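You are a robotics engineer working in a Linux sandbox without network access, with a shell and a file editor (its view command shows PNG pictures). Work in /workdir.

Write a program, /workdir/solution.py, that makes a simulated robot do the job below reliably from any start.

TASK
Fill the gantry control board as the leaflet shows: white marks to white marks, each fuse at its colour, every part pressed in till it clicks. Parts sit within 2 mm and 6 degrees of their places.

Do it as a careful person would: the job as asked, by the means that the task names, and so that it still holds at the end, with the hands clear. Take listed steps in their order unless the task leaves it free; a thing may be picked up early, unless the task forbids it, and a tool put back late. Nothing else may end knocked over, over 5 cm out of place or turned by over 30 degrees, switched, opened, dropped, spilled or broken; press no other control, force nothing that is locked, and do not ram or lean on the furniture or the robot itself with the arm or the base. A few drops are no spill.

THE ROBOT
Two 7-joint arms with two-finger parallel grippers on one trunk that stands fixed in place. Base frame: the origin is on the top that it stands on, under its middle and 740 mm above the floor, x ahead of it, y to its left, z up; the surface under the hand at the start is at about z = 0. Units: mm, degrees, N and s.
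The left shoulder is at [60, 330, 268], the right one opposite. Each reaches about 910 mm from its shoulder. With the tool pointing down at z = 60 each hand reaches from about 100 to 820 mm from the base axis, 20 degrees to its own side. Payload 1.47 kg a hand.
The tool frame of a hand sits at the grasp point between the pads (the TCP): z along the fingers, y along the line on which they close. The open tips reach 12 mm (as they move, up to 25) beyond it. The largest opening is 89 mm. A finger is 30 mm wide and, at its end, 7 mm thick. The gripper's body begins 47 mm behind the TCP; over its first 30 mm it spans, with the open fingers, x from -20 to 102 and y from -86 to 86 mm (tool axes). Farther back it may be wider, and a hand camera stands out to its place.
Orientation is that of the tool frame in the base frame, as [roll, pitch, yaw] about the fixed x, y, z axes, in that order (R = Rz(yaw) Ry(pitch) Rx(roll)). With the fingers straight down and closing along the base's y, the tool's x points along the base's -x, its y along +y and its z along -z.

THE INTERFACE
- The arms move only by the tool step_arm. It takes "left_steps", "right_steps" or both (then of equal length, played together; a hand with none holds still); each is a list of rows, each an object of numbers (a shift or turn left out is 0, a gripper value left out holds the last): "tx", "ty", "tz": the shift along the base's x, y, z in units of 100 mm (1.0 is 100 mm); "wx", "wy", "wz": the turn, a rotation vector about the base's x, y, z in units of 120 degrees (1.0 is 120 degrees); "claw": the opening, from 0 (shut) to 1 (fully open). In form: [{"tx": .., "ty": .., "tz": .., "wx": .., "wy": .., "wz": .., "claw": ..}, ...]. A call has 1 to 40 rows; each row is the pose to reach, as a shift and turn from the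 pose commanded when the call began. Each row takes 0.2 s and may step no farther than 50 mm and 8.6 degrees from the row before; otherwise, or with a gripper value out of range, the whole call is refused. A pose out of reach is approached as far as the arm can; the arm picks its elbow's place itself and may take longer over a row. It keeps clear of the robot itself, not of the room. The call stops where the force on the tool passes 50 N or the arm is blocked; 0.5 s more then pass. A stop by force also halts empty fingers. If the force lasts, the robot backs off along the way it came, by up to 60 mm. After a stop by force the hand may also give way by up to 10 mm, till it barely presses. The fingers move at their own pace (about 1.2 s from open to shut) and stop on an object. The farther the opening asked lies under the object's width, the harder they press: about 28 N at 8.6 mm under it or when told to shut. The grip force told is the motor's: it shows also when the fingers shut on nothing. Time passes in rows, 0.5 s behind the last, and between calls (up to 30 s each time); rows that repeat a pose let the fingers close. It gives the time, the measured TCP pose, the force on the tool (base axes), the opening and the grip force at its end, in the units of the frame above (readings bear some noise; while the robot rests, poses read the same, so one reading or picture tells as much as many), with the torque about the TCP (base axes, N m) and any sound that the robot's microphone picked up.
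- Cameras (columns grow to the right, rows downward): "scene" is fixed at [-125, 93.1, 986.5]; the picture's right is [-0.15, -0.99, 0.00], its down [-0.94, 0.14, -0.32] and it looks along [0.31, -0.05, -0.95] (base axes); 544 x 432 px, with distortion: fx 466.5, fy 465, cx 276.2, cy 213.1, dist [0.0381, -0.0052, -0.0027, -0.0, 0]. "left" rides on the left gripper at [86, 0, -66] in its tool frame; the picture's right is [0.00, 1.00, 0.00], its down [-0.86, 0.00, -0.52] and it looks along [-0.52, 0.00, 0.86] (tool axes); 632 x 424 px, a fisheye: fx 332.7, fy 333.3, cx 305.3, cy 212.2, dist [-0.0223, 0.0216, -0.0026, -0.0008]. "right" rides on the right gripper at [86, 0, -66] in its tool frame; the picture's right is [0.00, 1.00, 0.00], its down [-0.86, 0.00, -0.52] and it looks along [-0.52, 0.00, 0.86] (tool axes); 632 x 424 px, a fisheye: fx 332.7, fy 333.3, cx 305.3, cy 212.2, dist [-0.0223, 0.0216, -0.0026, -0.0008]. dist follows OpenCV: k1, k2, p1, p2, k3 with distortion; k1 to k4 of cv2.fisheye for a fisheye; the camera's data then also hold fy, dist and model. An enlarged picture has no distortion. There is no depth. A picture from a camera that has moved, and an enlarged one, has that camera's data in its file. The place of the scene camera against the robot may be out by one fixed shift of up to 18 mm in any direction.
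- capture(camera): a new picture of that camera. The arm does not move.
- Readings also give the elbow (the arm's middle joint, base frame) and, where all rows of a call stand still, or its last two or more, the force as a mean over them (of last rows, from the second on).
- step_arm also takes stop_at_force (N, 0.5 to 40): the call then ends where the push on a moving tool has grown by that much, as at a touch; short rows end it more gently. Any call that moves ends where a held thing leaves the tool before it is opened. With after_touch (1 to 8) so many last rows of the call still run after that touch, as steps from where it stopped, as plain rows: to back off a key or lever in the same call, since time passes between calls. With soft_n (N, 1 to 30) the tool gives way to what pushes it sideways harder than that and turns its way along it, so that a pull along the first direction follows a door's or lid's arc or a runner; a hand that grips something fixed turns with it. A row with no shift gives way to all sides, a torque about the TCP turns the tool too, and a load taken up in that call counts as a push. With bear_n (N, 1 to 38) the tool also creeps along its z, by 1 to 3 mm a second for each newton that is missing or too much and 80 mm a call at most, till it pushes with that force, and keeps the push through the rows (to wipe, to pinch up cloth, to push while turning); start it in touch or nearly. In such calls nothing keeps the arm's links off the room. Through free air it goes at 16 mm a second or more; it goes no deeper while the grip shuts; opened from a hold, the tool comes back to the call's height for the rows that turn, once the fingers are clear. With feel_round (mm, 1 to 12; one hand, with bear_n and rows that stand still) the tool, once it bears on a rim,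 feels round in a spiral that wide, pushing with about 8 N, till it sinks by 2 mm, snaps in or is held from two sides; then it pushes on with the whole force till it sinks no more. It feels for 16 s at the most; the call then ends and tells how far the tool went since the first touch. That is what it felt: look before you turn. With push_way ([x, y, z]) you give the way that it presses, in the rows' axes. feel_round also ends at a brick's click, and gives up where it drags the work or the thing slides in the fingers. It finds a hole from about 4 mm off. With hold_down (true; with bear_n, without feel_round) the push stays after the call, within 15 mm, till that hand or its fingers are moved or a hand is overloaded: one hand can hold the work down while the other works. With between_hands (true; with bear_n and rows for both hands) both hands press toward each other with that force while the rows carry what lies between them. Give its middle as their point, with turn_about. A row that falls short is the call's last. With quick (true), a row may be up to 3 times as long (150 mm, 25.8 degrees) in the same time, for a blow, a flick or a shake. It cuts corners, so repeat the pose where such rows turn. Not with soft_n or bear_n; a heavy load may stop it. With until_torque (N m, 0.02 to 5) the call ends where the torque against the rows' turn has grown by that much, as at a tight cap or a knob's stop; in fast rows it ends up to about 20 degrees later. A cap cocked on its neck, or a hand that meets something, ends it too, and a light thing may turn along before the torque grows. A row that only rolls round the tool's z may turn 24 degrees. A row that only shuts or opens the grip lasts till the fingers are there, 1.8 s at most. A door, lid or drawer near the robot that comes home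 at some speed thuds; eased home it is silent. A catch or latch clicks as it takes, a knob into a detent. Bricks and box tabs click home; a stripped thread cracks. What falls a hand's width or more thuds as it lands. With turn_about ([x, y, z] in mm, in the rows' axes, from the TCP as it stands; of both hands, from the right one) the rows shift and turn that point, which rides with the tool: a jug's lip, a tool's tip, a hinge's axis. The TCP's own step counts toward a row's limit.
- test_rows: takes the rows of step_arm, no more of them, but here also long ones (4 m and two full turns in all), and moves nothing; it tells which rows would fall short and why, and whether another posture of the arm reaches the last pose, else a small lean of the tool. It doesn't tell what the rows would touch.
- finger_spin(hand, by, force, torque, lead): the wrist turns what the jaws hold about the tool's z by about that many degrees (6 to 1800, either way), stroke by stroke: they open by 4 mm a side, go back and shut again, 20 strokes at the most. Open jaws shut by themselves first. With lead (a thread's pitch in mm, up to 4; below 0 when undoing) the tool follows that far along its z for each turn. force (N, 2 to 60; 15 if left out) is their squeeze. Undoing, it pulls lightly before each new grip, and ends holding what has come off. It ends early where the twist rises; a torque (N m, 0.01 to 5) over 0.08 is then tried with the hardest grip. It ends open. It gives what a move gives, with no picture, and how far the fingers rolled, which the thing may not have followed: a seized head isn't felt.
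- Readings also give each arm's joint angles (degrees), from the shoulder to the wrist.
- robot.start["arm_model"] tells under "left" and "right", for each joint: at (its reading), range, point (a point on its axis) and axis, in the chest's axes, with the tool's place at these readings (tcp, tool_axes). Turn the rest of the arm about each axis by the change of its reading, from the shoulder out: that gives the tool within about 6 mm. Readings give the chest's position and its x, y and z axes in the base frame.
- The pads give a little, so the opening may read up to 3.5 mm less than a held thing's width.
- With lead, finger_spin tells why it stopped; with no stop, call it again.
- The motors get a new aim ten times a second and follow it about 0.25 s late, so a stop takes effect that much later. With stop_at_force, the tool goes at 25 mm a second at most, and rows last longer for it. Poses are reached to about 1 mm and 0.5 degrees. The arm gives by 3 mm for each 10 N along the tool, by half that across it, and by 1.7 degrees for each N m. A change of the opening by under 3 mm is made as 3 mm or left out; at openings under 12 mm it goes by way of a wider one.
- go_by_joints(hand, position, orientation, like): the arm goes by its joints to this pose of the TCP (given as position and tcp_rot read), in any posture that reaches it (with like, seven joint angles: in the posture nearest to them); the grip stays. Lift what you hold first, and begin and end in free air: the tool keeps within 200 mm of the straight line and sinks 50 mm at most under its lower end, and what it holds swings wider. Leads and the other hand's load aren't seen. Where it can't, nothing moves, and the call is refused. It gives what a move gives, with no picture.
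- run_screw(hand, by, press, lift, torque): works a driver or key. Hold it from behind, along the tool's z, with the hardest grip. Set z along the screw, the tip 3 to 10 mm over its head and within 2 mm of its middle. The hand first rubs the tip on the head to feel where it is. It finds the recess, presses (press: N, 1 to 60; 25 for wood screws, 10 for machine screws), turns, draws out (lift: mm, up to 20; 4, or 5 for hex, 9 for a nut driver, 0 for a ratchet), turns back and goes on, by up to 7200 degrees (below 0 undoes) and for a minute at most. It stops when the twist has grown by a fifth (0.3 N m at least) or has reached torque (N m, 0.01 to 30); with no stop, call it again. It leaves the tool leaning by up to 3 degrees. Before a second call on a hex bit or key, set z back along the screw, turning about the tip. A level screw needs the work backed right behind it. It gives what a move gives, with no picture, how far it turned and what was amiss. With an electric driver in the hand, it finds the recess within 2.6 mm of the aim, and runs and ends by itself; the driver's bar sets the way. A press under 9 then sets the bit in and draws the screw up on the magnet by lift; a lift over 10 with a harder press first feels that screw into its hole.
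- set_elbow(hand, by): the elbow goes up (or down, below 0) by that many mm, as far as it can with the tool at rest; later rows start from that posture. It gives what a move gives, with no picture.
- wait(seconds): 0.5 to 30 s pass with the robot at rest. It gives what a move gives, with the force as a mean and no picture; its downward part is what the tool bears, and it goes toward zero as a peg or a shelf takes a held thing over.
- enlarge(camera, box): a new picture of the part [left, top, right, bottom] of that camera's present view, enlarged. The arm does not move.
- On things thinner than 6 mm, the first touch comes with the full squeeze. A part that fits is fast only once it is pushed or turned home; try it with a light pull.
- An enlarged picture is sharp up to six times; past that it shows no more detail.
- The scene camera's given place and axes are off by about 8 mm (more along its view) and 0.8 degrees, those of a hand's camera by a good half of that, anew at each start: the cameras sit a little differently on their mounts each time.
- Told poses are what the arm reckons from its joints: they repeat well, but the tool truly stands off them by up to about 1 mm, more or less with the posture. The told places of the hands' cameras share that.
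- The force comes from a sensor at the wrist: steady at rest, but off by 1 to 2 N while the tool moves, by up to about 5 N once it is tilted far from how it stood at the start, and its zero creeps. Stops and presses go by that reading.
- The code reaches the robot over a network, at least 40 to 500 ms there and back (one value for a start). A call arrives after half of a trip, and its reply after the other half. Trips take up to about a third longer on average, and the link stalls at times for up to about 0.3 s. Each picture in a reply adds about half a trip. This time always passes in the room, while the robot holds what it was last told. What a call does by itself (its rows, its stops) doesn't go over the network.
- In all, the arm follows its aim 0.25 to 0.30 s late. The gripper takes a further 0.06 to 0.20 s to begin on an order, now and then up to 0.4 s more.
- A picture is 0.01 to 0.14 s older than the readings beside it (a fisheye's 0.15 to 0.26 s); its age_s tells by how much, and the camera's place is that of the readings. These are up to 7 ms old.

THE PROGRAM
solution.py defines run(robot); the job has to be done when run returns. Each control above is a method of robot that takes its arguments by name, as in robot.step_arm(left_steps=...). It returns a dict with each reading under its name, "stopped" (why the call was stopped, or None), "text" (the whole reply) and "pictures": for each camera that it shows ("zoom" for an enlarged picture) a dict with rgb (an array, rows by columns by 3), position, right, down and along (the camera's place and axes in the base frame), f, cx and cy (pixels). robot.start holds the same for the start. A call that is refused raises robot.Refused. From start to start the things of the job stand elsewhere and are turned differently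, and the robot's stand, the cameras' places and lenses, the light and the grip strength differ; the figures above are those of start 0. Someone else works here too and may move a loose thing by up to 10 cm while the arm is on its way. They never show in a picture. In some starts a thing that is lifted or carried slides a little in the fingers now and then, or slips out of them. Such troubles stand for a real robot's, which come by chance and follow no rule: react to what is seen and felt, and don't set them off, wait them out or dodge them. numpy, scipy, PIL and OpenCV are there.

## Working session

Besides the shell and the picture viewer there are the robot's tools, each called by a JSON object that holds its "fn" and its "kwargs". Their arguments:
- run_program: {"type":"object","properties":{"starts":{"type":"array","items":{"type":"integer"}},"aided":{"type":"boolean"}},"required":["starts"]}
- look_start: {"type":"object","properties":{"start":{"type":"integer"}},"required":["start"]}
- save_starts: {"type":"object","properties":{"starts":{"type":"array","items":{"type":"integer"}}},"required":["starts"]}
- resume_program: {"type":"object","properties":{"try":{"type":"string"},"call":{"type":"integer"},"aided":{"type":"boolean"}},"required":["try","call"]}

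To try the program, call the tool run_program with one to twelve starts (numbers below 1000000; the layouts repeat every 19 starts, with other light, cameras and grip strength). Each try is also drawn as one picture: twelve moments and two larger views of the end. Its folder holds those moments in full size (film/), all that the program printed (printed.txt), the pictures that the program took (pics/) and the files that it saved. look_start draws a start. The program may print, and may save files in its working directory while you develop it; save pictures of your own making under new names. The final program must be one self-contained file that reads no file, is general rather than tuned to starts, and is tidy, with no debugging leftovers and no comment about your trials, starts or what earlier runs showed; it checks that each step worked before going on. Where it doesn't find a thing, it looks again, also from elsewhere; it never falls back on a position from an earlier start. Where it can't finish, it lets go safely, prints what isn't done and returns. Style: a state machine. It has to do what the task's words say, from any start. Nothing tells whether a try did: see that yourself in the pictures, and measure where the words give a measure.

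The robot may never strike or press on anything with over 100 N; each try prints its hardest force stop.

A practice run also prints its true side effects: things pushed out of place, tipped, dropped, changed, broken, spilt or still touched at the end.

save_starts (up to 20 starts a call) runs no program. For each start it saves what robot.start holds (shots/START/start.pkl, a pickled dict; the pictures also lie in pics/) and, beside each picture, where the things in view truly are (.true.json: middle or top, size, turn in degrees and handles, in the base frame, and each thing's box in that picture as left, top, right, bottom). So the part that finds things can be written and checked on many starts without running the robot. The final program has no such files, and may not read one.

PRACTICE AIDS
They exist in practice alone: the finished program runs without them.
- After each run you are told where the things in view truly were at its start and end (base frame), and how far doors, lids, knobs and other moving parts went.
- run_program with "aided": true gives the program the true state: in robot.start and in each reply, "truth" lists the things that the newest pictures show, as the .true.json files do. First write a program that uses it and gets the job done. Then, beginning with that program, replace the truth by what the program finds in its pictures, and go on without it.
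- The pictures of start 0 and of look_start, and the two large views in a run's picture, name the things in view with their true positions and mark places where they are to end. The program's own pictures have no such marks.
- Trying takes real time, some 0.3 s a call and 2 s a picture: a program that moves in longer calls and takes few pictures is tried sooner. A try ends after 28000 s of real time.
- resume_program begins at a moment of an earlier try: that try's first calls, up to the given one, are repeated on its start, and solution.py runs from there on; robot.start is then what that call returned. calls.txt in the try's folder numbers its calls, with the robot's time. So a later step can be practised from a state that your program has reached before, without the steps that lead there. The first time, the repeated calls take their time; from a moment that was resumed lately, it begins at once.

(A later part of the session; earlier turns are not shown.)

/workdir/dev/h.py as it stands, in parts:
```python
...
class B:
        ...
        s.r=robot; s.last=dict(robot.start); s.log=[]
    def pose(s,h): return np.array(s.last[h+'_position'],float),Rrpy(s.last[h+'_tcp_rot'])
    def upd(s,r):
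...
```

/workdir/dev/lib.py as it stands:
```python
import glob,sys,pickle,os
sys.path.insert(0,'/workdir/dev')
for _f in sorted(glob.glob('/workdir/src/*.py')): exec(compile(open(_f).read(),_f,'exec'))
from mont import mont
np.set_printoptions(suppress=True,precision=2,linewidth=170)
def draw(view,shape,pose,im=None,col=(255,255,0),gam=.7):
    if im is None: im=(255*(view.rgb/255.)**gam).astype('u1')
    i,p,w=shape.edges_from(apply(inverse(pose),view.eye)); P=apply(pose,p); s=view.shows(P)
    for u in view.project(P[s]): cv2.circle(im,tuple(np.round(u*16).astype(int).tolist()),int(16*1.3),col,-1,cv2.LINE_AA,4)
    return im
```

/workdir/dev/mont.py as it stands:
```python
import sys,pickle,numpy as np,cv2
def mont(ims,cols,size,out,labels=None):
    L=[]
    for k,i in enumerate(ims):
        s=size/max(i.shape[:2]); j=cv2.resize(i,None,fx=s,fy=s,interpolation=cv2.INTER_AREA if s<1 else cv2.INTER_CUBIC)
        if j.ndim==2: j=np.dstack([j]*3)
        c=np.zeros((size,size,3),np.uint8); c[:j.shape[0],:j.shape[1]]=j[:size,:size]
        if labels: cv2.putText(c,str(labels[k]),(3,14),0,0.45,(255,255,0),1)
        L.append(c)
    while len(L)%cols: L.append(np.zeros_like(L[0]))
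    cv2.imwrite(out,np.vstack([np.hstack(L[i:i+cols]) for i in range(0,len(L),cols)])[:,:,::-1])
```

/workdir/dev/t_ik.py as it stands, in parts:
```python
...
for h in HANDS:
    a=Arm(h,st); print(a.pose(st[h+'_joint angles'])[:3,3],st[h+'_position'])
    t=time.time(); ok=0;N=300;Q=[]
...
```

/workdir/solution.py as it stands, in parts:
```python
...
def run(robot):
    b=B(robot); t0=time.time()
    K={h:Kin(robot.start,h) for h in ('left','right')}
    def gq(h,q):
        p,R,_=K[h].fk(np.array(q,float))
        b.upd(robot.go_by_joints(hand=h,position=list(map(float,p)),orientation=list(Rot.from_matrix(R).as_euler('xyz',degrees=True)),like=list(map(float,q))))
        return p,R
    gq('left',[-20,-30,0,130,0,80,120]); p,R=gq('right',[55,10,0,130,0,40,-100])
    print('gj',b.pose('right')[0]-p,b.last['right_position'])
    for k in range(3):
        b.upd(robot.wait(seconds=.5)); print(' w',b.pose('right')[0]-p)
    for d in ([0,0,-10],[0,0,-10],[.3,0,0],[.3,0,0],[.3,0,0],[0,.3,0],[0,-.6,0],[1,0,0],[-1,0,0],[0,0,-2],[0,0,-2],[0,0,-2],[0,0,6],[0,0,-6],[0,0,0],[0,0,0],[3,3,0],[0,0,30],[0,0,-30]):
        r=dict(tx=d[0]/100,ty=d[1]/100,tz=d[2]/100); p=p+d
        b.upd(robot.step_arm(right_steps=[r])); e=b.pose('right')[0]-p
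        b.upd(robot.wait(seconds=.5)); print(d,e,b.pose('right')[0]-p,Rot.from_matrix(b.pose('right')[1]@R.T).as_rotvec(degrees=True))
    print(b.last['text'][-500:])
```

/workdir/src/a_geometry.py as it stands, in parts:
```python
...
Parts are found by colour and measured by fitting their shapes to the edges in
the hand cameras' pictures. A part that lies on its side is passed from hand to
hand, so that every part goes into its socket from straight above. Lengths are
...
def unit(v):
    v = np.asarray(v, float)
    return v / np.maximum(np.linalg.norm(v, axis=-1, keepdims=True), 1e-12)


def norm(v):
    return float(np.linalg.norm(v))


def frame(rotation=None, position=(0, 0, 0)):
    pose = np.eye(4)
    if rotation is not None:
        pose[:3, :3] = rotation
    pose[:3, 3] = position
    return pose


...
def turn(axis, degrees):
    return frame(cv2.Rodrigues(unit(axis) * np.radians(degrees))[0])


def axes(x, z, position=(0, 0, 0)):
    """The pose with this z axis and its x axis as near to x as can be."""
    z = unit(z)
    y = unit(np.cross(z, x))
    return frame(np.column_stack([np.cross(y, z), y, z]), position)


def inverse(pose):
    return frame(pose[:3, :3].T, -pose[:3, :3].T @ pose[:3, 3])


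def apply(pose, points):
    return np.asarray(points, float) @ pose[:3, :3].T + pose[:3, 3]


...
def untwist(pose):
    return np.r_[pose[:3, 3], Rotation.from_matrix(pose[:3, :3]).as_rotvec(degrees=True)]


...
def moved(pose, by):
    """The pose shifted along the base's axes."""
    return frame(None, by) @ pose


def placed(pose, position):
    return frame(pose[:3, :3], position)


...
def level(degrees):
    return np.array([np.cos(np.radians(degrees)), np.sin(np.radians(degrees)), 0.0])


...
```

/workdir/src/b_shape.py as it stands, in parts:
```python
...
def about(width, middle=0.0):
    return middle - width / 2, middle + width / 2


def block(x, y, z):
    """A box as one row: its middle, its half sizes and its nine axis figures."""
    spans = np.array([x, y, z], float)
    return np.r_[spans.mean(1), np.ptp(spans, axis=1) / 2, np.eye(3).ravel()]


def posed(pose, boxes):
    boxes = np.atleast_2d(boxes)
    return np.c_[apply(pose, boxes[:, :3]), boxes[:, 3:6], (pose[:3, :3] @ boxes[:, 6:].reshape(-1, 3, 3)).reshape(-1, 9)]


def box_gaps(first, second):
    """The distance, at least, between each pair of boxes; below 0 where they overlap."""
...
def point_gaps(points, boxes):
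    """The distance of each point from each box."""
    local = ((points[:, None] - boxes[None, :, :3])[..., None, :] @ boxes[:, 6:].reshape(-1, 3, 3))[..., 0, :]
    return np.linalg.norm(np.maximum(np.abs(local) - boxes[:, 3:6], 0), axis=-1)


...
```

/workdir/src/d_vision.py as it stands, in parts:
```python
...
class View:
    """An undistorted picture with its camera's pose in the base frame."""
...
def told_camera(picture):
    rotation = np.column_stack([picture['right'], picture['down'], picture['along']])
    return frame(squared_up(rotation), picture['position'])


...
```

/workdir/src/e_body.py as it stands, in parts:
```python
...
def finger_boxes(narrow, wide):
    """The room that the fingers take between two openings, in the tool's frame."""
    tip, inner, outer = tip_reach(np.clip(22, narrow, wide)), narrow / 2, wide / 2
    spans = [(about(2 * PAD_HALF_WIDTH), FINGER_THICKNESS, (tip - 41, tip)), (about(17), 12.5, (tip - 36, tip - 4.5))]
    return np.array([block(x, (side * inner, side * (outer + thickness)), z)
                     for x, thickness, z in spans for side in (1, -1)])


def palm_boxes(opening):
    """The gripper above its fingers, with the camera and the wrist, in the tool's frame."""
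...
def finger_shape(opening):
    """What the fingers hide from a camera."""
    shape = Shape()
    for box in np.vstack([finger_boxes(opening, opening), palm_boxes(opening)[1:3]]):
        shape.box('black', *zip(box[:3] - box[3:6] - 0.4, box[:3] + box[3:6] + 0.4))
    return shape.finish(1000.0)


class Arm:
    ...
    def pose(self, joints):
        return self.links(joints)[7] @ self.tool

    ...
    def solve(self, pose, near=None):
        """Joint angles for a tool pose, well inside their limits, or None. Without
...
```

```bash
cd /workdir; cat > src/f_rig.py <<'E'


# ------------------------------------------------------------ the controls

class Trouble(Exception):
    """A step did not work as planned."""


def pose_arguments(pose):
    with warnings.catch_warnings():
        warnings.simplefilter('ignore')
        angles = Rotation.from_matrix(pose[:3, :3]).as_euler('xyz', degrees=True)
    return {'position': pose[:3, 3].tolist(), 'orientation': angles.tolist()}


class Rig:
    """The robot's controls and cameras in terms of poses, and what it last reported."""

    def __init__(self, robot):
        self.robot, self.reading = robot, dict(robot.start)
        self.arms = {hand: Arm(hand, robot.start) for hand in HANDS}
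        self.lenses = {hand: robot.start['pictures'][hand] for hand in HANDS}
        self.aim = {hand: self.tool(hand) for hand in HANDS}
        self.mount = {hand: inverse(self.tool(hand)) @ told_camera(self.lenses[hand]) for hand in HANDS}
        self.correction = {hand: np.eye(4) for hand in HANDS}
        self.at_rest, self.clicks = True, 0

    def tool(self, hand):
        rotation = Rotation.from_euler('xyz', self.reading[hand + '_tcp_rot'], degrees=True)
        return frame(rotation.as_matrix(), self.reading[hand + '_position'])

    def camera(self, hand):
        return self.tool(hand) @ self.mount[hand] @ self.correction[hand]

    def joints(self, hand):
        return np.array(self.reading[hand + '_joint angles'], float)

    def opening(self, hand):
        return float(self.reading[hand + '_gripper_width'])

    def force(self, hand):
        return np.array(self.reading[hand + '_ft_force'], float)

    def call(self, control, **arguments):
        try:
            reply = getattr(self.robot, control)(**arguments)
        except self.robot.Refused as refusal:
            raise Trouble(f'{control} was refused: {refusal}') from None
        self.reading.update(reply)
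        self.clicks += 'click' in reply['text']
        return reply

    def rest(self):
        if not self.at_rest:
            self.call('wait', seconds=0.5)
            self.at_rest = True

    def rows(self, hand, pose, pace):
        """The rows of a straight way from the commanded pose, of at most pace mm each."""
        start = self.aim[hand]
        way = untwist(frame(pose[:3, :3] @ start[:3, :3].T, (pose - start)[:3, 3]))
        count = int(np.clip(np.ceil(max(norm(way[:3]) / pace, norm(way[3:]) / 6)), 1, 36))
        scaled = way / np.repeat((100, 120), 3)
        return [dict(zip(('tx', 'ty', 'tz', 'wx', 'wy', 'wz'), (scaled * (i + 1) / count).tolist()))
                for i in range(count)]

    def step(self, hand, rows, pose=None, **options):
        """Play rows that end at this pose. Tells why they were stopped, if they were."""
        stopped = self.call('step_arm', **{hand + '_steps': rows}, **options)['stopped']
        self.at_rest = False
        self.aim[hand] = self.tool(hand) if stopped or pose is None else pose
        return stopped

    def glide(self, hand, pose, pace=30.0):
        """Go straight to a pose through free air."""
        stopped = self.step(hand, self.rows(hand, pose, pace), pose)
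        self.check_arrival(hand, pose, stopped)

    def feel(self, hand, pose, force=4.0, pace=4.0):
        """Go straight to a pose, but stop at a touch. Tells whether there was one."""
        stopped = self.step(hand, self.rows(hand, pose, pace), pose, stop_at_force=force)
        if not stopped:
            self.check_arrival(hand, pose, None)
        return bool(stopped)

    def swing(self, hand, pose, joints):
        """Go to a pose by the joints."""
        stopped = self.call('go_by_joints', hand=hand, like=joints.tolist(), **pose_arguments(pose))['stopped']
        self.at_rest, self.aim[hand] = False, pose
        self.check_arrival(hand, pose, stopped)

    def check_arrival(self, hand, pose, stopped):
        distance, angle = gap(self.tool(hand), pose)
        if stopped or distance > 3.0 or angle > 2.0:
            self.aim[hand] = self.tool(hand)
            raise Trouble(f'the {hand} hand did not arrive: {stopped or f"{distance:.0f} mm off"}')

    def reaches(self, hand, pose):
        """Whether the robot can go straight to this pose without meeting itself."""
        reply = self.robot.test_rows(**{hand + '_steps': self.rows(hand, pose, 15.0)})
        return 'every row is in reach' in reply['text']

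    def grip(self, hand, opening):
        """Open or shut the fingers, and tell how far apart they end."""
        row = {'claw': float(np.clip(opening / FULL_OPENING, 0, 1))}
        self.step(hand, [row, row], self.aim[hand])
        return self.opening(hand)

    def pixel(self, hand, point):
        """Where a point shows in a hand's fisheye picture."""
        lens, local = self.lenses[hand], apply(inverse(self.camera(hand)), point)
        angle = np.arctan2(norm(local[:2]), local[2])
        bent = angle * (1 + np.asarray(lens['dist']) @ angle ** np.arange(2, 9, 2))
        return bent * unit(local[:2]) * (lens['f'], lens['fy']) + (lens['cx'], lens['cy'])

    def look(self, hand, point, radius):
        """An enlarged picture of what lies within a radius of a point."""
        self.rest()
        lens = self.lenses[hand]
        size = np.array(lens['rgb'].shape[1::-1])
        half = np.minimum(lens['f'] * np.arctan2(radius, norm(point - self.camera(hand)[:3, 3])), size / 2)
        middle = np.clip(self.pixel(hand, point), half, size - half)
        box = np.r_[middle - half, middle + half].round().astype(int).tolist()
        picture = self.call('enlarge', camera=hand, box=box)['pictures']['zoom']
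        fingers = (finger_shape(self.opening(hand)), self.tool(hand))
        return View(picture, told_camera(picture) @ self.correction[hand], [fingers])
E
cat > dev/build.sh <<'E'
#!/bin/sh
# build.sh [extra.py]: concatenates the sources (and an optional experiment) into solution.py
cd /workdir && cat src/*.py $1 > solution.py && python -m py_compile solution.py && wc -l solution.py
E
chmod +x dev/build.sh
python - <<'E'
import sys; sys.path.insert(0,'/workdir/dev')
from lib import *
d=pickle.load(open('/workdir/shots/0/start.pkl','rb'))
class R: start=d
rig=Rig(R)
print(rig.mount['left'],CAMERA_IN_TOOL)
for s in (3,7,11):
    R.start=pickle.load(open(f'/workdir/shots/{s}/start.pkl','rb')); r=Rig(R); print(untwist(inverse(CAMERA_IN_TOOL)@r.mount['left']),untwist(inverse(CAMERA_IN_TOOL)@r.mount['right']),r.lenses['left']['f'])
def station(eye,target,side=-X):
    cam=axes(np.cross(-side,np.subtract(target,eye))*-1,np.subtract(target,eye),eye)
    return cam@inverse(CAMERA_IN_TOOL)
for hand,y in (('left',250),('right',-90),('left',330),('right',-200)):
  for eye,t in (((240,y,430),(170,y,0)),((330,y,430),(440,y,0))):
    T=station(eye,t); q=rig.arms[hand].solve(T); print(hand,T[:3,3],T[:3,2],T[:3,0],q)
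print(rig.arms['left'].pose([-20,-30,0,130,0,80,120]))
E
```

```text
[[ -0.    -0.86  -0.52  85.9 ]
 [  1.    -0.    -0.    -0.2 ]
 [  0.    -0.52   0.86 -66.2 ]
 [  0.     0.     0.     1.  ]] [[  0.    -0.85  -0.52  86.  ]
 [  1.     0.     0.     0.  ]
 [  0.    -0.52   0.85 -66.  ]
 [  0.     0.     0.     1.  ]]
[ 0.4  -0.3   1.63  0.16 -0.01  0.01] [-0.5  -0.78 -0.83  0.19  0.02  0.03] 332.7
[-0.1  -0.63 -0.5   0.17  0.04 -0.04] [-0.1   0.19 -0.12  0.1   0.01 -0.05] 332.7
[ 0.2  -0.74 -0.16  0.01  0.01 -0.03] [-0.5  -0.56 -0.81  0.01 -0.07 -0.05] 332.7
left [185.01 250.   336.58] [ 0.37  0.   -0.93] [0.93 0.   0.37] [ 69.04 -81.92   0.66 151.59 -20.28 101.43  63.56]
left [317.   250.   322.38] [ 0.71  0.   -0.7 ] [0.7  0.   0.71] [ 64.83 -45.64  -2.78 149.5  131.26 -61.39 -98.7 ]
right [185.01 -90.   336.58] [ 0.37  0.   -0.93] [0.93 0.   0.37] [ 80.72 -47.39   0.51 140.8  -21.5   83.48  82.96]
right [317.   -90.   322.38] [ 0.71  0.   -0.7 ] [0.7  0.   0.71] [ 63.97 -44.86   0.88 151.36 -47.21  60.35  84.28]
left [185.01 330.   336.58] [ 0.37  0.   -0.93] [0.93 0.   0.37] [ -0.   -94.2    0.   154.26  -0.    97.93  -0.  ]
left [317.   330.   322.38] [ 0.71  0.   -0.7 ] [0.7  0.   0.71] [  0.   -93.39   0.   173.05  -0.    54.73   0.  ]
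right [ 185.01 -200.    336.58] [ 0.37  0.   -0.93] [0.93 0.   0.37] [ 76.05 -71.36   0.44 149.59 -21.03  95.85  72.95]
right [ 317.   -200.    322.38] [ 0.71  0.   -0.7 ] [0.7  0.   0.71] [ 50.51 -71.76  -0.76 164.67 -39.86  60.56  61.92]
[[ -0.77   0.64  -0.   366.07]
 [  0.64   0.77  -0.   441.41]
 [ -0.    -0.    -1.   317.92]
 [  0.     0.     0.     1.  ]]
```

```bash
cd /workdir; cat > src/g_bench.py <<'E'


# ------------------------------------------------ the table and the way over it

@dataclass(eq=False)
class Part:
    kind: Kind
    pose: np.ndarray
    support: float = 1.0

    @property
    def middle(self):
        return apply(self.pose, self.kind.shape.middle)

    @property
    def boxes(self):
        return posed(self.pose, self.kind.shape.boxes)


@dataclass
class Bench:
    """What is known to be on the table."""
    board: np.ndarray = None
    leaflet: np.ndarray = None
    holder: np.ndarray = None
    loose: list = field(default_factory=list)
    seated: dict = field(default_factory=dict)

    def tall_things(self):
        unseen = block((380, 900), about(2000), (0, 270))
        return np.vstack([MAST, unseen if self.leaflet is None else posed(self.leaflet, LEAFLET_BOXES)])

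    def obstacles(self, but=None):
        boxes = [TABLE, self.tall_things()]
        boxes += [part.boxes for part in (*self.loose, *self.seated.values()) if part is not but]
        boxes += [posed(pose, own) for pose, own in ((self.board, BOARD_BOXES), (self.holder, HOLDER.boxes))
                  if pose is not None]
        return np.vstack(boxes)


def least_gap(boxes, obstacles, far=60.0):
    """The smallest gap between two sets of boxes, or far if it is larger."""
    near = (point_gaps(boxes[:, :3], obstacles) - np.linalg.norm(boxes[:, 3:6], axis=1)[:, None]) < far
    if not near.any():
        return far
    return min(far, box_gaps(boxes[near.any(1)], obstacles[near.any(0)]).min())


def ball_gap(first, first_radii, second, second_radii):
    return (np.linalg.norm(first[:, None] - second, axis=2) - first_radii[:, None] - second_radii).min()


def hand_boxes(opening):
    return np.vstack([finger_boxes(opening, opening), palm_boxes(opening)])


class Mover:
    """Plans and makes the arms' moves through free air."""

    PARKED = {'left': (-20, -30, 0, 130, 0, 80, 120), 'right': (-20, -30, 0, 130, 0, 80, 120)}
    READY = (30, -25, 0, 120, 0, 85, 0)
    AIR = 12.0

    def __init__(self, rig, bench):
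        self.rig, self.bench = rig, bench
        self.held = {hand: None for hand in HANDS}

    def body(self, hand):
        """The boxes of a hand and of what it holds, in the tool's frame."""
        boxes = hand_boxes(self.rig.opening(hand))
        return boxes if self.held[hand] is None else np.vstack([boxes, self.held[hand].boxes])

    def arm_room(self, hand, joints):
        """How far the links of an arm stay from the table and the tall things on it."""
        arm = self.rig.arms[hand]
        things = np.vstack([self.bench.tall_things(), block((-300, 900), about(2000), (-100, 35))])
        moving = arm.ball_links >= 3
        return (point_gaps(arm.balls(joints)[moving], things).min(1) - arm.radii[moving]).min()

    def own_room(self, hand, joints, body):
        """How far a hand and its forearm stay from that arm's foot and upper arm."""
        arm = self.rig.arms[hand]
        balls, inner, outer = arm.balls(joints), arm.ball_links <= 2, arm.ball_links >= 5
        return min(ball_gap(balls[inner], arm.radii[inner], balls[outer], arm.radii[outer]),
                   (point_gaps(balls[inner], posed(arm.pose(joints), body)).min(1) - arm.radii[inner]).min())

    def room_between(self, hand, joints, body, other_joints, other_body):
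        """How far the links of each arm stay from the other arm and its hand."""
        arm, other = self.rig.arms[hand], self.rig.arms[OTHER[hand]]
        balls, other_balls = arm.balls(joints), other.balls(other_joints)
        return min(ball_gap(balls, arm.radii, other_balls, other.radii),
                   (point_gaps(balls, posed(other.pose(other_joints), other_body)).min(1) - arm.radii).min(),
                   (point_gaps(other_balls, posed(arm.pose(joints), body)).min(1) - other.radii).min())

    def strain(self, hand, joints, body):
        """A cost for a posture that is near a joint's limit or near the arm itself."""
        limits = self.rig.arms[hand].limits
        spare = np.minimum(joints - limits[:, 0], limits[:, 1] - joints)
        cramped = np.maximum(0, 1 - spare / (30, 15, 30, 12, 30, 20, 35))
        return 3 * (cramped ** 2).sum() + (max(0, 25 - self.own_room(hand, joints, body)) / 12) ** 2

    def posture(self, hand, pose, body):
        """Joint angles for a pose that keep the arm off the room, and their cost; or None."""
        joints = self.rig.arms[hand].solve(pose)
        if joints is None or self.arm_room(hand, joints) < self.AIR:
            return None
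        return joints, self.strain(hand, joints, body)

    def way_is_free(self, hand, start, end):
        arm, other = self.rig.arms[hand], OTHER[hand]
        body, other_body = self.body(hand), self.body(other)
        obstacles = np.vstack([self.bench.obstacles(), posed(self.rig.tool(other), other_body)])

        def room(joints):
            return min(least_gap(posed(arm.pose(joints), body), obstacles), self.arm_room(hand, joints),
                       self.room_between(hand, joints, body, self.rig.joints(other), other_body))

        needed = min(self.AIR, room(start) - 1, room(end) - 1)
        count = int(np.abs((end - start) * (1, 1, 1, 1, 0.6, 0.6, 0.3)).max() / 2.5) + 2
        return all(room(joints) > needed for joints in np.linspace(start, end, count)[1:-1])

    def routes(self, hand, pose, joints):
        """Ways to a pose, the shortest first; each a list of (straight, pose, joints)."""
        arm, here, now = self.rig.arms[hand], self.rig.aim[hand], self.rig.joints(hand)
        heights = ((0, 0), (0, 50), (50, 0), (50, 50), (0, 120), (120, 0), (120, 120), (200, 200))
        for by_way, (up, down) in itertools.product((False, True), heights):
            top, over = moved(here, up * Z), moved(pose, down * Z)
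            top_joints, over_joints = arm.solve(top, now) if up else now, arm.solve(over, joints)
            if top_joints is None or over_joints is None:
                continue
            route = [(True, top, top_joints)] if up else []
            if by_way:
                ready = np.r_[self.READY[:6], (top_joints[6] + over_joints[6]) / 2]
                route.append((False, arm.pose(ready), ready))
            route.append((False, over, over_joints))
            yield route + ([(False, pose, joints)] if down else [])

    def travel(self, hand, pose, joints):
        """Take a hand to a pose in free air."""
        reason = 'no way is free'
        for _ in range(3):
            start = self.rig.joints(hand)
            for route in self.routes(hand, pose, joints):
                stops = [start] + [leg[2] for leg in route]
                if not all(self.way_is_free(hand, a, b) for a, b in zip(stops, stops[1:])):
                    continue
                try:
                    for straight, stop, stop_joints in route:
                        if straight:
                            self.rig.glide(hand, stop)
                        else:
                            self.rig.swing(hand, stop, stop_joints)
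                    return
                except Trouble as trouble:
                    reason = trouble
                    if np.abs(self.rig.joints(hand) - start).max() > 1:
                        break
            else:
                break
        raise Trouble(f'the {hand} hand cannot get there ({reason})')

    def park(self, hand):
        joints = np.array(self.PARKED[hand], float) * (1, 1, 1, 1, 1, 1, SIDE[hand])
        if np.abs(self.rig.joints(hand) - joints).max() > 5:
            self.travel(hand, self.rig.arms[hand].pose(joints), joints)

    def sight_is_free(self, hand, joints, eye, target):
        line = np.linspace(target, eye, 16)[1:-2]
        arms = [(self.rig.arms[hand], joints), (self.rig.arms[OTHER[hand]], self.rig.joints(OTHER[hand]))]
        return (point_gaps(line, self.bench.tall_things()).min() > 5
                and all(ball_gap(line, np.zeros(len(line)), arm.balls(at), arm.radii) > 10 for arm, at in arms))

    def face(self, hand, target, distance, slant=0.0, bearings=(0,), rolls=range(0, 360, 45)):
        """Turn a hand's camera on a point from a distance. It looks down at a slant,
        from one of the bearings; a roll is the heading of the picture's rows."""
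        self.park(OTHER[hand])
        body, now, options = self.body(hand), self.rig.joints(hand), []
        obstacles = self.bench.obstacles()
        for bearing, roll in itertools.product(bearings, rolls):
            eye = target + distance * unit(Z + np.tan(np.radians(slant)) * level(bearing))
            pose = axes(level(roll), target - eye, eye) @ turn(X, 6) @ inverse(CAMERA_IN_TOOL)
            posture = least_gap(posed(pose, body), obstacles) > self.AIR and self.posture(hand, pose, body)
            if posture and self.sight_is_free(hand, posture[0], eye, target):
                options.append((posture[1] + np.abs(posture[0] - now).max() / 100, pose, posture[0]))
        for _, pose, joints in sorted(options, key=lambda option: option[0])[:3]:
            try:
                return self.travel(hand, pose, joints)
            except Trouble:
                continue
        raise Trouble(f'the {hand} camera cannot be turned on {target.round()}')
E
python - <<'E'
import sys; sys.path.insert(0,'/workdir/dev')
from lib import *
d=pickle.load(open('/workdir/shots/0/start.pkl','rb'))
class R: start=d
rig=Rig(R)
for h in HANDS:
    for q in ([-20,-30,0,130,0,80,120],[-20,-30,0,130,0,80,-120],[30,-25,0,120,0,85,0],[-20,-30,0,130,0,80,0]):
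        T=rig.arms[h].pose(q); print(h,q,T[:3,3],T[:3,0],T[:3,2])
E
```

```text
left [-20, -30, 0, 130, 0, 80, 120] [366.07 441.41 317.92] [-0.77  0.64 -0.  ] [-0. -0. -1.]
left [-20, -30, 0, 130, 0, 80, -120] [366.07 441.38 317.92] [-0.17 -0.98  0.  ] [-0. -0. -1.]
left [30, -25, 0, 120, 0, 85, 0] [361.13 156.13 356.17] [ 0.87 -0.5  -0.  ] [-0. -0. -1.]
left [-20, -30, 0, 130, 0, 80, 0] [366.09 441.4  317.92] [ 0.94  0.34 -0.  ] [-0. -0. -1.]
right [-20, -30, 0, 130, 0, 80, 120] [ 365.98 -441.33  317.98] [-0.77 -0.64  0.  ] [-0. -0. -1.]
right [-20, -30, 0, 130, 0, 80, -120] [ 366.08 -441.46  317.98] [-0.17  0.98 -0.  ] [-0. -0. -1.]
right [30, -25, 0, 120, 0, 85, 0] [ 361.09 -156.32  356.23] [ 0.87  0.5  -0.  ] [-0. -0. -1.]
right [-20, -30, 0, 130, 0, 80, 0] [ 365.92 -441.48  317.98] [ 0.94 -0.34 -0.  ] [-0. -0. -1.]
```

```bash
cd /workdir; python - <<'E'
import re
p='src/g_bench.py'; s=open(p).read()
s=s.replace("""    PARKED = {'left': (-20, -30, 0, 130, 0, 80, 120), 'right': (-20, -30, 0, 130, 0, 80, 120)}
    READY = (30, -25, 0, 120, 0, 85, 0)
""","""    PARKED = np.array([-20.0, -30, 0, 130, 0, 80, 0])
    READY = np.array([30.0, -25, 0, 120, 0, 85, 0])
""")
s=s.replace("""        joints = np.array(self.PARKED[hand], float) * (1, 1, 1, 1, 1, 1, SIDE[hand])
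        if np.abs(self.rig.joints(hand) - joints).max() > 5:
""","""        now = self.rig.joints(hand)
        joints = np.r_[self.PARKED[:6], np.clip(now[6], -60, 60)]
        if np.abs(now - joints).max() > 8:
""")
a=s.index("    def face(")
s=s[:a]+'''    def face(self, hand, target, distance, slants=(0, 15, 30), bearings=range(0, 360, 60), rolls=range(0, 360, 45)):
        """Turn a hand's camera on a point from a distance. It looks down at one of the
        slants, from one of the bearings; a roll is the heading of the picture's rows."""
        self.park(OTHER[hand])
        body, now, obstacles = self.body(hand), self.rig.joints(hand), self.bench.obstacles()
        options = []
        for slant in slants:
            if len(options) > 2 and min(option[0] for option in options) < slant / 10:
                break
            for bearing, roll in itertools.product(bearings if slant else (0,), rolls):
                eye = target + distance * unit(Z + np.tan(np.radians(slant)) * level(bearing))
                pose = axes(level(roll), target - eye, eye) @ turn(X, 6) @ inverse(CAMERA_IN_TOOL)
                posture = least_gap(posed(pose, body), obstacles) > self.AIR and self.posture(hand, pose, body)
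                if posture and self.sight_is_free(hand, posture[0], eye, target):
                    options.append((posture[1] + np.abs(posture[0] - now).max() / 100 + slant / 10, pose, posture[0]))
        for _, pose, joints in sorted(options, key=lambda option: option[0])[:3]:
            try:
                return self.travel(hand, pose, joints)
            except Trouble:
                continue
        raise Trouble(f'the {hand} camera cannot be turned on {target.round()}')
'''
open(p,'w').write(s)
E
cat > dev/spy.py <<'E'


# ---- development aids
import pickle, time, os
np.set_printoptions(suppress=True, precision=2, linewidth=170)
LOG = []
class Spy:
    def __init__(s, robot):
        s.r = robot; s.start = robot.start; s.Refused = robot.Refused; s.last = dict(robot.start); s.tag = None; s.n = 0; s.truth = {}
    def __getattr__(s, name):
        def f(**k):
            try:
                r = getattr(s.r, name)(**k)
            except s.Refused as e:
                print('   REFUSED', name, str(e)[:200]); raise
            s.n += 1
            if name != 'test_rows': s.last.update(r)
            if name == 'enlarge':
                LOG.append(dict(tag=s.tag, n=s.n, hand=k['camera'], picture=r['pictures']['zoom'], truth=r.get('truth'),
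                                reading={a: b for a, b in s.last.items() if a not in ('pictures', 'text', 'truth')}))
            return r
        return f
def save_log():
    pickle.dump(LOG, open('log.pkl', 'wb'))
E
cat > dev/x_survey.py <<'E'
def run(robot):
    robot = Spy(robot); t0=time.time()
    rig = Rig(robot); bench = Bench(); mover = Mover(rig, bench)
    for hand in HANDS:
        if rig.tool(hand)[2,3] < 320: rig.glide(hand, placed(rig.tool(hand), np.r_[rig.tool(hand)[:2,3], 320]))
    for hand, ys in (('left', (425, 210)), ('right', (-5, -220))):
        for k, y in enumerate(ys):
            for x in (130, 340, 530)[::1-2*k]:
                t = np.array([x, y, 0.]); robot.tag = (x, y)
                try:
                    mover.face(hand, t, 430, rolls=range(0, 360, 90)); v = rig.look(hand, t, 165)
                except Trouble as e: print(e)
    print('time', rig.reading['time'], time.time()-t0, time.process_time())
    save_log()
E
python - <<'E'
import sys; sys.path.insert(0,'/workdir/dev')
from lib import *
import time
d=pickle.load(open('/workdir/shots/0/start.pkl','rb'))
class R: start=d
rig=Rig(R); bench=Bench(); m=Mover(rig,bench)
def setq(h,q):
    T=rig.arms[h].pose(q); a=pose_arguments(T); rig.reading.update({h+'_position':a['position'],h+'_tcp_rot':a['orientation'],h+'_joint angles':q}); rig.aim[h]=T
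def sw(h,p,q): setq(h,q); print('   swing',h,p[:3,3].round(),q.round())
rig.swing=sw; rig.glide=lambda h,p:(print('   glide'),setq(h,rig.arms[h].solve(p,rig.joints(h))))
for hand, ys in (('left', (425, 210)), ('right', (-5, -220))):
    for k, y in enumerate(ys):
        for x in (130, 340, 530)[::1-2*k]:
            t=time.time()
            try: m.face(hand,np.array([x,y,0.]),430,rolls=range(0,360,90))
            except Trouble as e: print(e)
            print(x,y,rig.camera(hand)[:3,3].round(),round(time.time()-t,2),round(m.own_room(hand,rig.joints(hand),m.body(hand))))
E
```

```text
   swing right [ 366. -442.  318.] [-20. -30.   0. 130.   0.  80. -60.]
   swing left [172. 380. 321.] [ -48.  -54.   -1.  142.   12.  114. -133.]
130 425 [186. 329. 415.] 0.17 29
   swing left [340. 453. 325.] [ -45.  -16.   -0.  120.   26.  103. -136.]
340 425 [340. 425. 430.] 0.03 189
the left camera cannot be turned on [530. 425.   0.]
530 425 [340. 425. 430.] 0.13 189
the left camera cannot be turned on [530. 210.   0.]
530 210 [340. 425. 430.] 0.14 189
   swing left [340. 238. 325.] [ -10.  -38.   -1.  140.   36.   87. -106.]
340 210 [340. 210. 430.] 0.03 144
   swing left [158. 210. 325.] [  24.  -38.   -0.  135.   16.  116. -153.]
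130 210 [130. 210. 430.] 0.03 61
   swing left [366. 441. 318.] [-20. -30.   0. 130.   0.  80. -60.]
   swing right [158.  -5. 325.] [  52.  -12.   -0.  118.   29.   99. -130.]
130 -5 [130.  -4. 430.] 0.12 207
   swing right [368.  -5. 325.] [  34.   19.    0.   79.   22.  113. -143.]
340 -5 [340.  -4. 430.] 0.03 264
the right camera cannot be turned on [530.  -5.   0.]
530 -5 [340.  -4. 430.] 0.15 264
the right camera cannot be turned on [ 530. -220.    0.]
530 -220 [340.  -4. 430.] 0.13 264
   swing right [ 340. -248.  325.] [ -12.  -38.   -1.  140.   36.   88. -107.]
340 -220 [ 341. -220.  430.] 0.04 142
   swing right [ 158. -220.  325.] [  22.  -39.   -0.  136.   15.  117. -155.]
130 -220 [ 130. -219.  430.] 0.03 58
```

```bash
cd /workdir; python - <<'E'
p='src/g_bench.py'; s=open(p).read()
s=s.replace("""        return (point_gaps(line, self.bench.tall_things()).min() > 5
""","""        things = MAST if self.bench.leaflet is None else self.bench.tall_things()
        return (point_gaps(line, things).min() > 5
""")
s=s.replace("""                if posture and self.sight_is_free(hand, posture[0], eye, target):
                    options.append((posture[1] + np.abs(posture[0] - now).max() / 100 + slant / 10, pose, posture[0]))
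""","""                if posture:
                    joints, strain = posture
                    hidden = not self.sight_is_free(hand, joints, eye, target)
                    options.append((strain + np.abs(joints - now).max() / 200 + slant / 10 + 5 * hidden, pose, joints))
""")
open(p,'w').write(s)
E
cat dev/spy.py dev/x_survey.py > /tmp/x.py; dev/build.sh /tmp/x.py
```

```text
1051 solution.py
```

{"fn": "run_program", "kwargs": {"starts": [13,12], "aided": true}}

```text
start 13: the program ran to its end; ended at 61 s after 50 calls; force stops 0; side effects: none; picture: runs/010_start13/film.png
truly, at the start (base frame, mm): purple stepper driver middle [351.0, 304.0, 12.0], turned 60.0 degrees; green terminal block middle [102.0, -235.0, 12.0], turned -3.0 degrees; purple stepper driver middle [153.0, 86.0, 12.0], turned 9.0 degrees; green terminal block middle [203.0, -163.0, 12.0], turned -155.0 degrees; purple stepper driver middle [186.0, 209.0, 12.0], turned 81.0 degrees; green terminal block middle [432.0, -121.0, 12.0], turned -145.0 degrees; red fuse middle [212.0, -224.0, 3.0], turned -110.0 degrees; blue fuse middle [138.0, -130.0, 3.0], turned -20.0 degrees; yellow fuse middle [257.0, -310.0, 3.0], turned -146.0 degrees; black relay middle [426.0, 201.0, 18.0], turned 31.0 degrees; black relay middle [272.0, 268.0, 18.0], turned -168.0 degrees; blue processor module middle [90.0, 59.0, 10.0], turned -105.0 degrees; brown capacitor middle [414.0, -191.0, 9.0], turned 23.0 degrees; control board leaflet middle [562.0, 52.0, 133.0], turned -90.0 degrees; pink parts holder middle [335.0, -195.0, 8.0], turned -90.0 degrees; white puzzle piece middle [380.0, -368.0, 16.0], turned 96.0 degrees
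truly, at the end (base frame, mm): purple stepper driver middle [351.0, 304.0, 12.0], turned 60.0 degrees; green terminal block middle [102.0, -235.0, 12.0], turned -3.0 degrees; purple stepper driver middle [153.0, 86.0, 12.0], turned 9.0 degrees; green terminal block middle [203.0, -163.0, 12.0], turned -155.0 degrees; purple stepper driver middle [186.0, 209.0, 12.0], turned 81.0 degrees; green terminal block middle [432.0, -121.0, 12.0], turned -145.0 degrees; red fuse middle [212.0, -224.0, 3.0], turned -110.0 degrees; blue fuse middle [138.0, -130.0, 3.0], turned -20.0 degrees; yellow fuse middle [257.0, -310.0, 3.0], turned -146.0 degrees; black relay middle [426.0, 201.0, 18.0], turned 31.0 degrees; black relay middle [272.0, 268.0, 18.0], turned -168.0 degrees; blue processor module middle [90.0, 59.0, 10.0], turned -105.0 degrees; brown capacitor middle [414.0, -191.0, 9.0], turned 23.0 degrees; dark output flange middle [302.0, 550.0, 26.0], turned -80.0 degrees; teal lobed disc middle [196.0, 496.0, 5.0], turned -58.0 degrees; green puzzle piece middle [245.0, -368.0, 16.0], turned -8.0 degrees
   REFUSED go_by_joints it found no way there; nothing moved
   REFUSED go_by_joints it found no way there; nothing moved
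   REFUSED go_by_joints it found no way there; nothing moved
   REFUSED go_by_joints it found no way there; nothing moved
   REFUSED go_by_joints it found no way there; nothing moved
   REFUSED go_by_joints it found no way there; nothing moved
   REFUSED go_by_joints it found no way there; nothing moved
time 60.6 42.9592227935791 1.352545913

start 12: the program ran to its end; ended at 56 s after 51 calls; force stops 0; side effects: none; picture: runs/010_start12/film.png
truly, at the start (base frame, mm): purple stepper driver middle [361.0, 370.0, 12.0], turned 34.0 degrees; green terminal block middle [92.0, 123.0, 12.0], turned -109.0 degrees; purple stepper driver middle [234.0, 372.0, 12.0], turned -178.0 degrees; green terminal block middle [79.0, 232.0, 12.0], turned 113.0 degrees; purple stepper driver middle [322.0, 439.0, 12.0], turned 77.0 degrees; green terminal block middle [143.0, 65.0, 7.0], turned -80.0 degrees; red fuse middle [300.0, 58.0, 7.0], turned 92.0 degrees; blue fuse middle [345.0, 81.0, 3.0], turned -89.0 degrees; yellow fuse middle [235.0, -22.0, 3.0], turned 36.0 degrees; black relay middle [314.0, 379.0, 18.0], turned 16.0 degrees; black relay middle [278.0, 496.0, 18.0], turned 35.0 degrees; blue processor module middle [54.0, 448.0, 10.0], turned 133.0 degrees; brown capacitor middle [116.0, -93.0, 9.0], turned 114.0 degrees; control board leaflet middle [504.0, 207.0, 133.0], turned -88.0 degrees; pink parts holder middle [175.0, -41.0, 8.0], turned -65.0 degrees; dark output flange middle [252.0, 700.0, 26.0], turned -80.0 degrees
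truly, at the end (base frame, mm): purple stepper driver middle [361.0, 370.0, 12.0], turned 34.0 degrees; green terminal block middle [92.0, 123.0, 12.0], turned -109.0 degrees; purple stepper driver middle [234.0, 372.0, 12.0], turned -178.0 degrees; green terminal block middle [79.0, 232.0, 12.0], turned 113.0 degrees; purple stepper driver middle [322.0, 439.0, 12.0], turned 77.0 degrees; green terminal block middle [143.0, 65.0, 7.0], turned -80.0 degrees; red fuse middle [300.0, 58.0, 7.0], turned 92.0 degrees; blue fuse middle [345.0, 81.0, 3.0], turned -89.0 degrees; yellow fuse middle [235.0, -22.0, 3.0], turned 36.0 degrees; black relay middle [314.0, 379.0, 18.0], turned 16.0 degrees; black relay middle [278.0, 496.0, 18.0], turned 35.0 degrees; blue processor module middle [54.0, 448.0, 10.0], turned 133.0 degrees; brown capacitor middle [116.0, -93.0, 9.0], turned 114.0 degrees; green puzzle piece middle [195.0, -218.0, 16.0], turned -8.0 degrees; red puzzle piece middle [180.0, -330.0, 16.0], turned 10.0 degrees; control board leaflet middle [504.0, 207.0, 133.0], turned -88.0 degrees
   REFUSED go_by_joints it found no way there; nothing moved
   REFUSED go_by_joints it found no way there; nothing moved
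   REFUSED go_by_joints it found no way there; nothing moved
   REFUSED go_by_joints it found no way there; nothing moved
   REFUSED go_by_joints it found no way there; nothing moved
   REFUSED go_by_joints it found no way there; nothing moved
   REFUSED go_by_joints it found no way there; nothing moved
time 56.1 41.516021728515625 1.430574027
```

```bash
cd /workdir; cat runs/010_start13/calls.txt | tr '\n' ';'; echo; python - <<'E'
import sys; sys.path.insert(0,'/workdir/dev')
from lib import *
ims=[];lab=[]
for r in ('010_start13','010_start12'):
    for l in pickle.load(open(f'/workdir/runs/{r}/log.pkl','rb')):
        h=l['hand']; print(l['tag'],l['n'],h,l['reading'][h+'_position'],l['reading'][h+'_joint angles'],l['picture']['position'],round(l['picture']['f']),l['picture']['rgb'].shape)
        if r.endswith('13'): ims.append(l['picture']['rgb']); lab.append(l['tag'])
mont(ims,4,450,'/workdir/viz/a.png',lab)
print(l['truth'][:2] if l['truth'] else None)
E
```

```text
1 1.0 s step_arm;2 3.4 s go_by_joints;3 10.0 s go_by_joints;4 11.0 s go_by_joints;5 12.2 s step_arm;6 13.5 s go_by_joints;7 19.4 s go_by_joints;8 20.6 s wait;9 20.7 s enlarge;10 22.4 s go_by_joints;11 23.5 s wait;12 23.6 s enlarge;13 25.9 s go_by_joints;14 27.1 s wait;15 27.2 s enlarge;16 29.4 s go_by_joints;17 30.6 s wait;18 30.7 s enlarge;19 32.4 s go_by_joints;20 33.5 s wait;21 33.6 s enlarge;22 36.3 s go_by_joints;23 37.4 s wait;24 37.5 s enlarge;25 40.2 s go_by_joints;26 42.8 s go_by_joints;27 43.9 s wait;28 44.0 s enlarge;29 45.8 s go_by_joints;30 46.9 s wait;31 47.0 s enlarge;32 49.2 s go_by_joints;33 50.3 s wait;34 50.4 s enlarge;35 52.8 s go_by_joints;36 53.9 s wait;37 54.0 s enlarge;38 55.6 s go_by_joints;39 56.8 s wait;40 56.9 s enlarge;41 59.5 s go_by_joints;42 60.6 s wait;43 60.7 s enlarge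;
(130, 425) 9 left [172.0, 379.6, 320.7] [-43.5, -54.1, -3.4, 142.1, 10.6, 113.3, -129.5] [185.  328.5 415.3] 754 (632, 632, 3)
(340, 425) 12 left [340.1, 453.5, 325.2] [-44.4, -15.7, -0.7, 120.0, 25.6, 102.5, -135.5] [339.7 424.3 430.2] 752 (632, 632, 3)
(530, 425) 15 left [529.5, 454.2, 324.8] [-31.3, 13.6, 0.6, 88.3, 31.6, 97.9, -121.8] [529.3 425.4 429.9] 752 (632, 632, 3)
(530, 210) 18 left [529.8, 239.3, 325.6] [-17.0, -0.7, 10.9, 107.9, 37.6, 80.1, -105.2] [529.7 210.3 430.5] 755 (632, 632, 3)
(340, 210) 21 left [339.8, 239.2, 325.8] [-11.8, -38.3, 0.4, 140.3, 36.5, 87.3, -106.4] [339.4 210.1 430.6] 755 (632, 632, 3)
(130, 210) 24 left [158.5, 209.7, 325.5] [23.4, -37.9, 0.2, 135.5, 16.1, 116.2, -153.4] [129.3 209.9 430.3] 751 (632, 632, 3)
(130, -5) 28 right [158.2, -5.2, 325.0] [52.8, -12.5, -0.8, 117.6, 28.6, 98.8, -129.7] [129.9  -5.6 430. ] 751 (632, 632, 3)
(340, -5) 31 right [368.4, -5.0, 325.1] [33.1, 19.2, 1.4, 78.6, 21.4, 112.8, -142.6] [340.1  -5.9 430.1] 751 (632, 632, 3)
(530, -5) 34 right [530.3, -33.6, 325.3] [27.7, 3.7, -8.0, 105.1, 40.0, 63.6, -86.4] [530.8  -4.8 430.5] 755 (632, 632, 3)
(530, -220) 37 right [530.4, -247.5, 325.5] [12.6, -0.5, -19.7, 107.6, 37.3, 80.5, -105.8] [ 530.8 -219.   430.6] 751 (632, 632, 3)
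(340, -220) 40 right [340.2, -247.6, 325.7] [-12.3, -37.7, -0.7, 139.8, 35.9, 88.0, -107.5] [ 340.3 -219.7  430.6] 750 (632, 632, 3)
(130, -220) 43 right [158.4, -219.7, 325.2] [22.5, -38.5, -0.3, 135.8, 14.8, 117.0, -154.9] [ 130.1 -220.2  430.2] 751 (632, 632, 3)
(130, 425) 9 left [158.8, 424.9, 325.4] [-18.9, -39.4, -0.2, 136.2, -13.1, 118.5, 158.3] [130.4 424.9 430.5] 754 (632, 632, 3)
(340, 425) 12 left [340.0, 396.9, 325.6] [12.9, -36.9, 2.5, 139.1, -34.2, 88.9, 109.1] [339.8 425.5 430.6] 752 (632, 632, 3)
(530, 425) 15 left [529.7, 396.5, 325.6] [8.3, 0.0, 1.0, 106.9, -37.1, 82.1, 107.5] [529.9 424.7 430.5] 751 (632, 632, 3)
(530, 210) 18 left [530.2, 182.6, 325.9] [33.4, 16.4, -0.6, 84.1, -30.9, 100.1, 122.9] [530.2 211.  430.7] 754 (632, 632, 3)
(340, 210) 21 left [340.3, 181.2, 325.4] [48.6, -12.1, -0.7, 116.3, -24.8, 103.7, 138.0] [340.4 209.5 430.1] 755 (632, 632, 3)
(130, 210) 25 left [102.7, 209.9, 325.6] [128.9, -65.0, 4.7, 149.9, -26.9, 117.9, 122.2] [131.3 209.6 430.4] 754 (632, 632, 3)
(130, -5) 29 right [158.6, -5.2, 325.2] [52.5, -12.5, -0.7, 117.6, 28.9, 98.8, -129.8] [130.8  -4.5 430.3] 751 (632, 632, 3)
(340, -5) 32 right [368.4, -4.9, 325.4] [33.0, 19.0, 1.7, 78.8, 21.3, 112.5, -142.4] [339.7  -4.2 430.2] 753 (632, 632, 3)
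(530, -5) 35 right [530.4, -33.2, 325.3] [27.4, 3.8, -7.7, 105.1, 40.1, 63.6, -86.5] [531.   -3.7 430.5] 755 (632, 632, 3)
(530, -220) 38 right [529.9, -248.7, 325.3] [12.4, -0.5, -19.6, 107.6, 37.2, 80.6, -106.2] [ 530.1 -219.1  430.5] 753 (632, 632, 3)
(340, -220) 41 right [339.9, -248.7, 325.4] [-12.4, -37.7, -0.7, 139.9, 35.8, 88.0, -107.7] [ 340.3 -219.5  430.5] 755 (632, 632, 3)
(130, -220) 44 right [158.8, -219.9, 325.3] [22.8, -38.3, -0.4, 135.7, 14.7, 117.1, -154.8] [ 130.7 -218.8  430.4] 752 (632, 632, 3)
[{'name': 'purple stepper driver', 'centre': [361.0, 370.0, 12.0], 'size': [20.0, 23.0, 23.0], 'yaw': 34.0, 'tilt': 0, 'foot_top_z': [0.0, 23.0]}, {'name': 'green terminal block', 'centre': [92.0, 123.0, 12.0], 'size': [22.0, 13.0, 24.0], 'yaw': -109.0, 'tilt': 0, 'foot_top_z': [0.0, 24.0]}]
```

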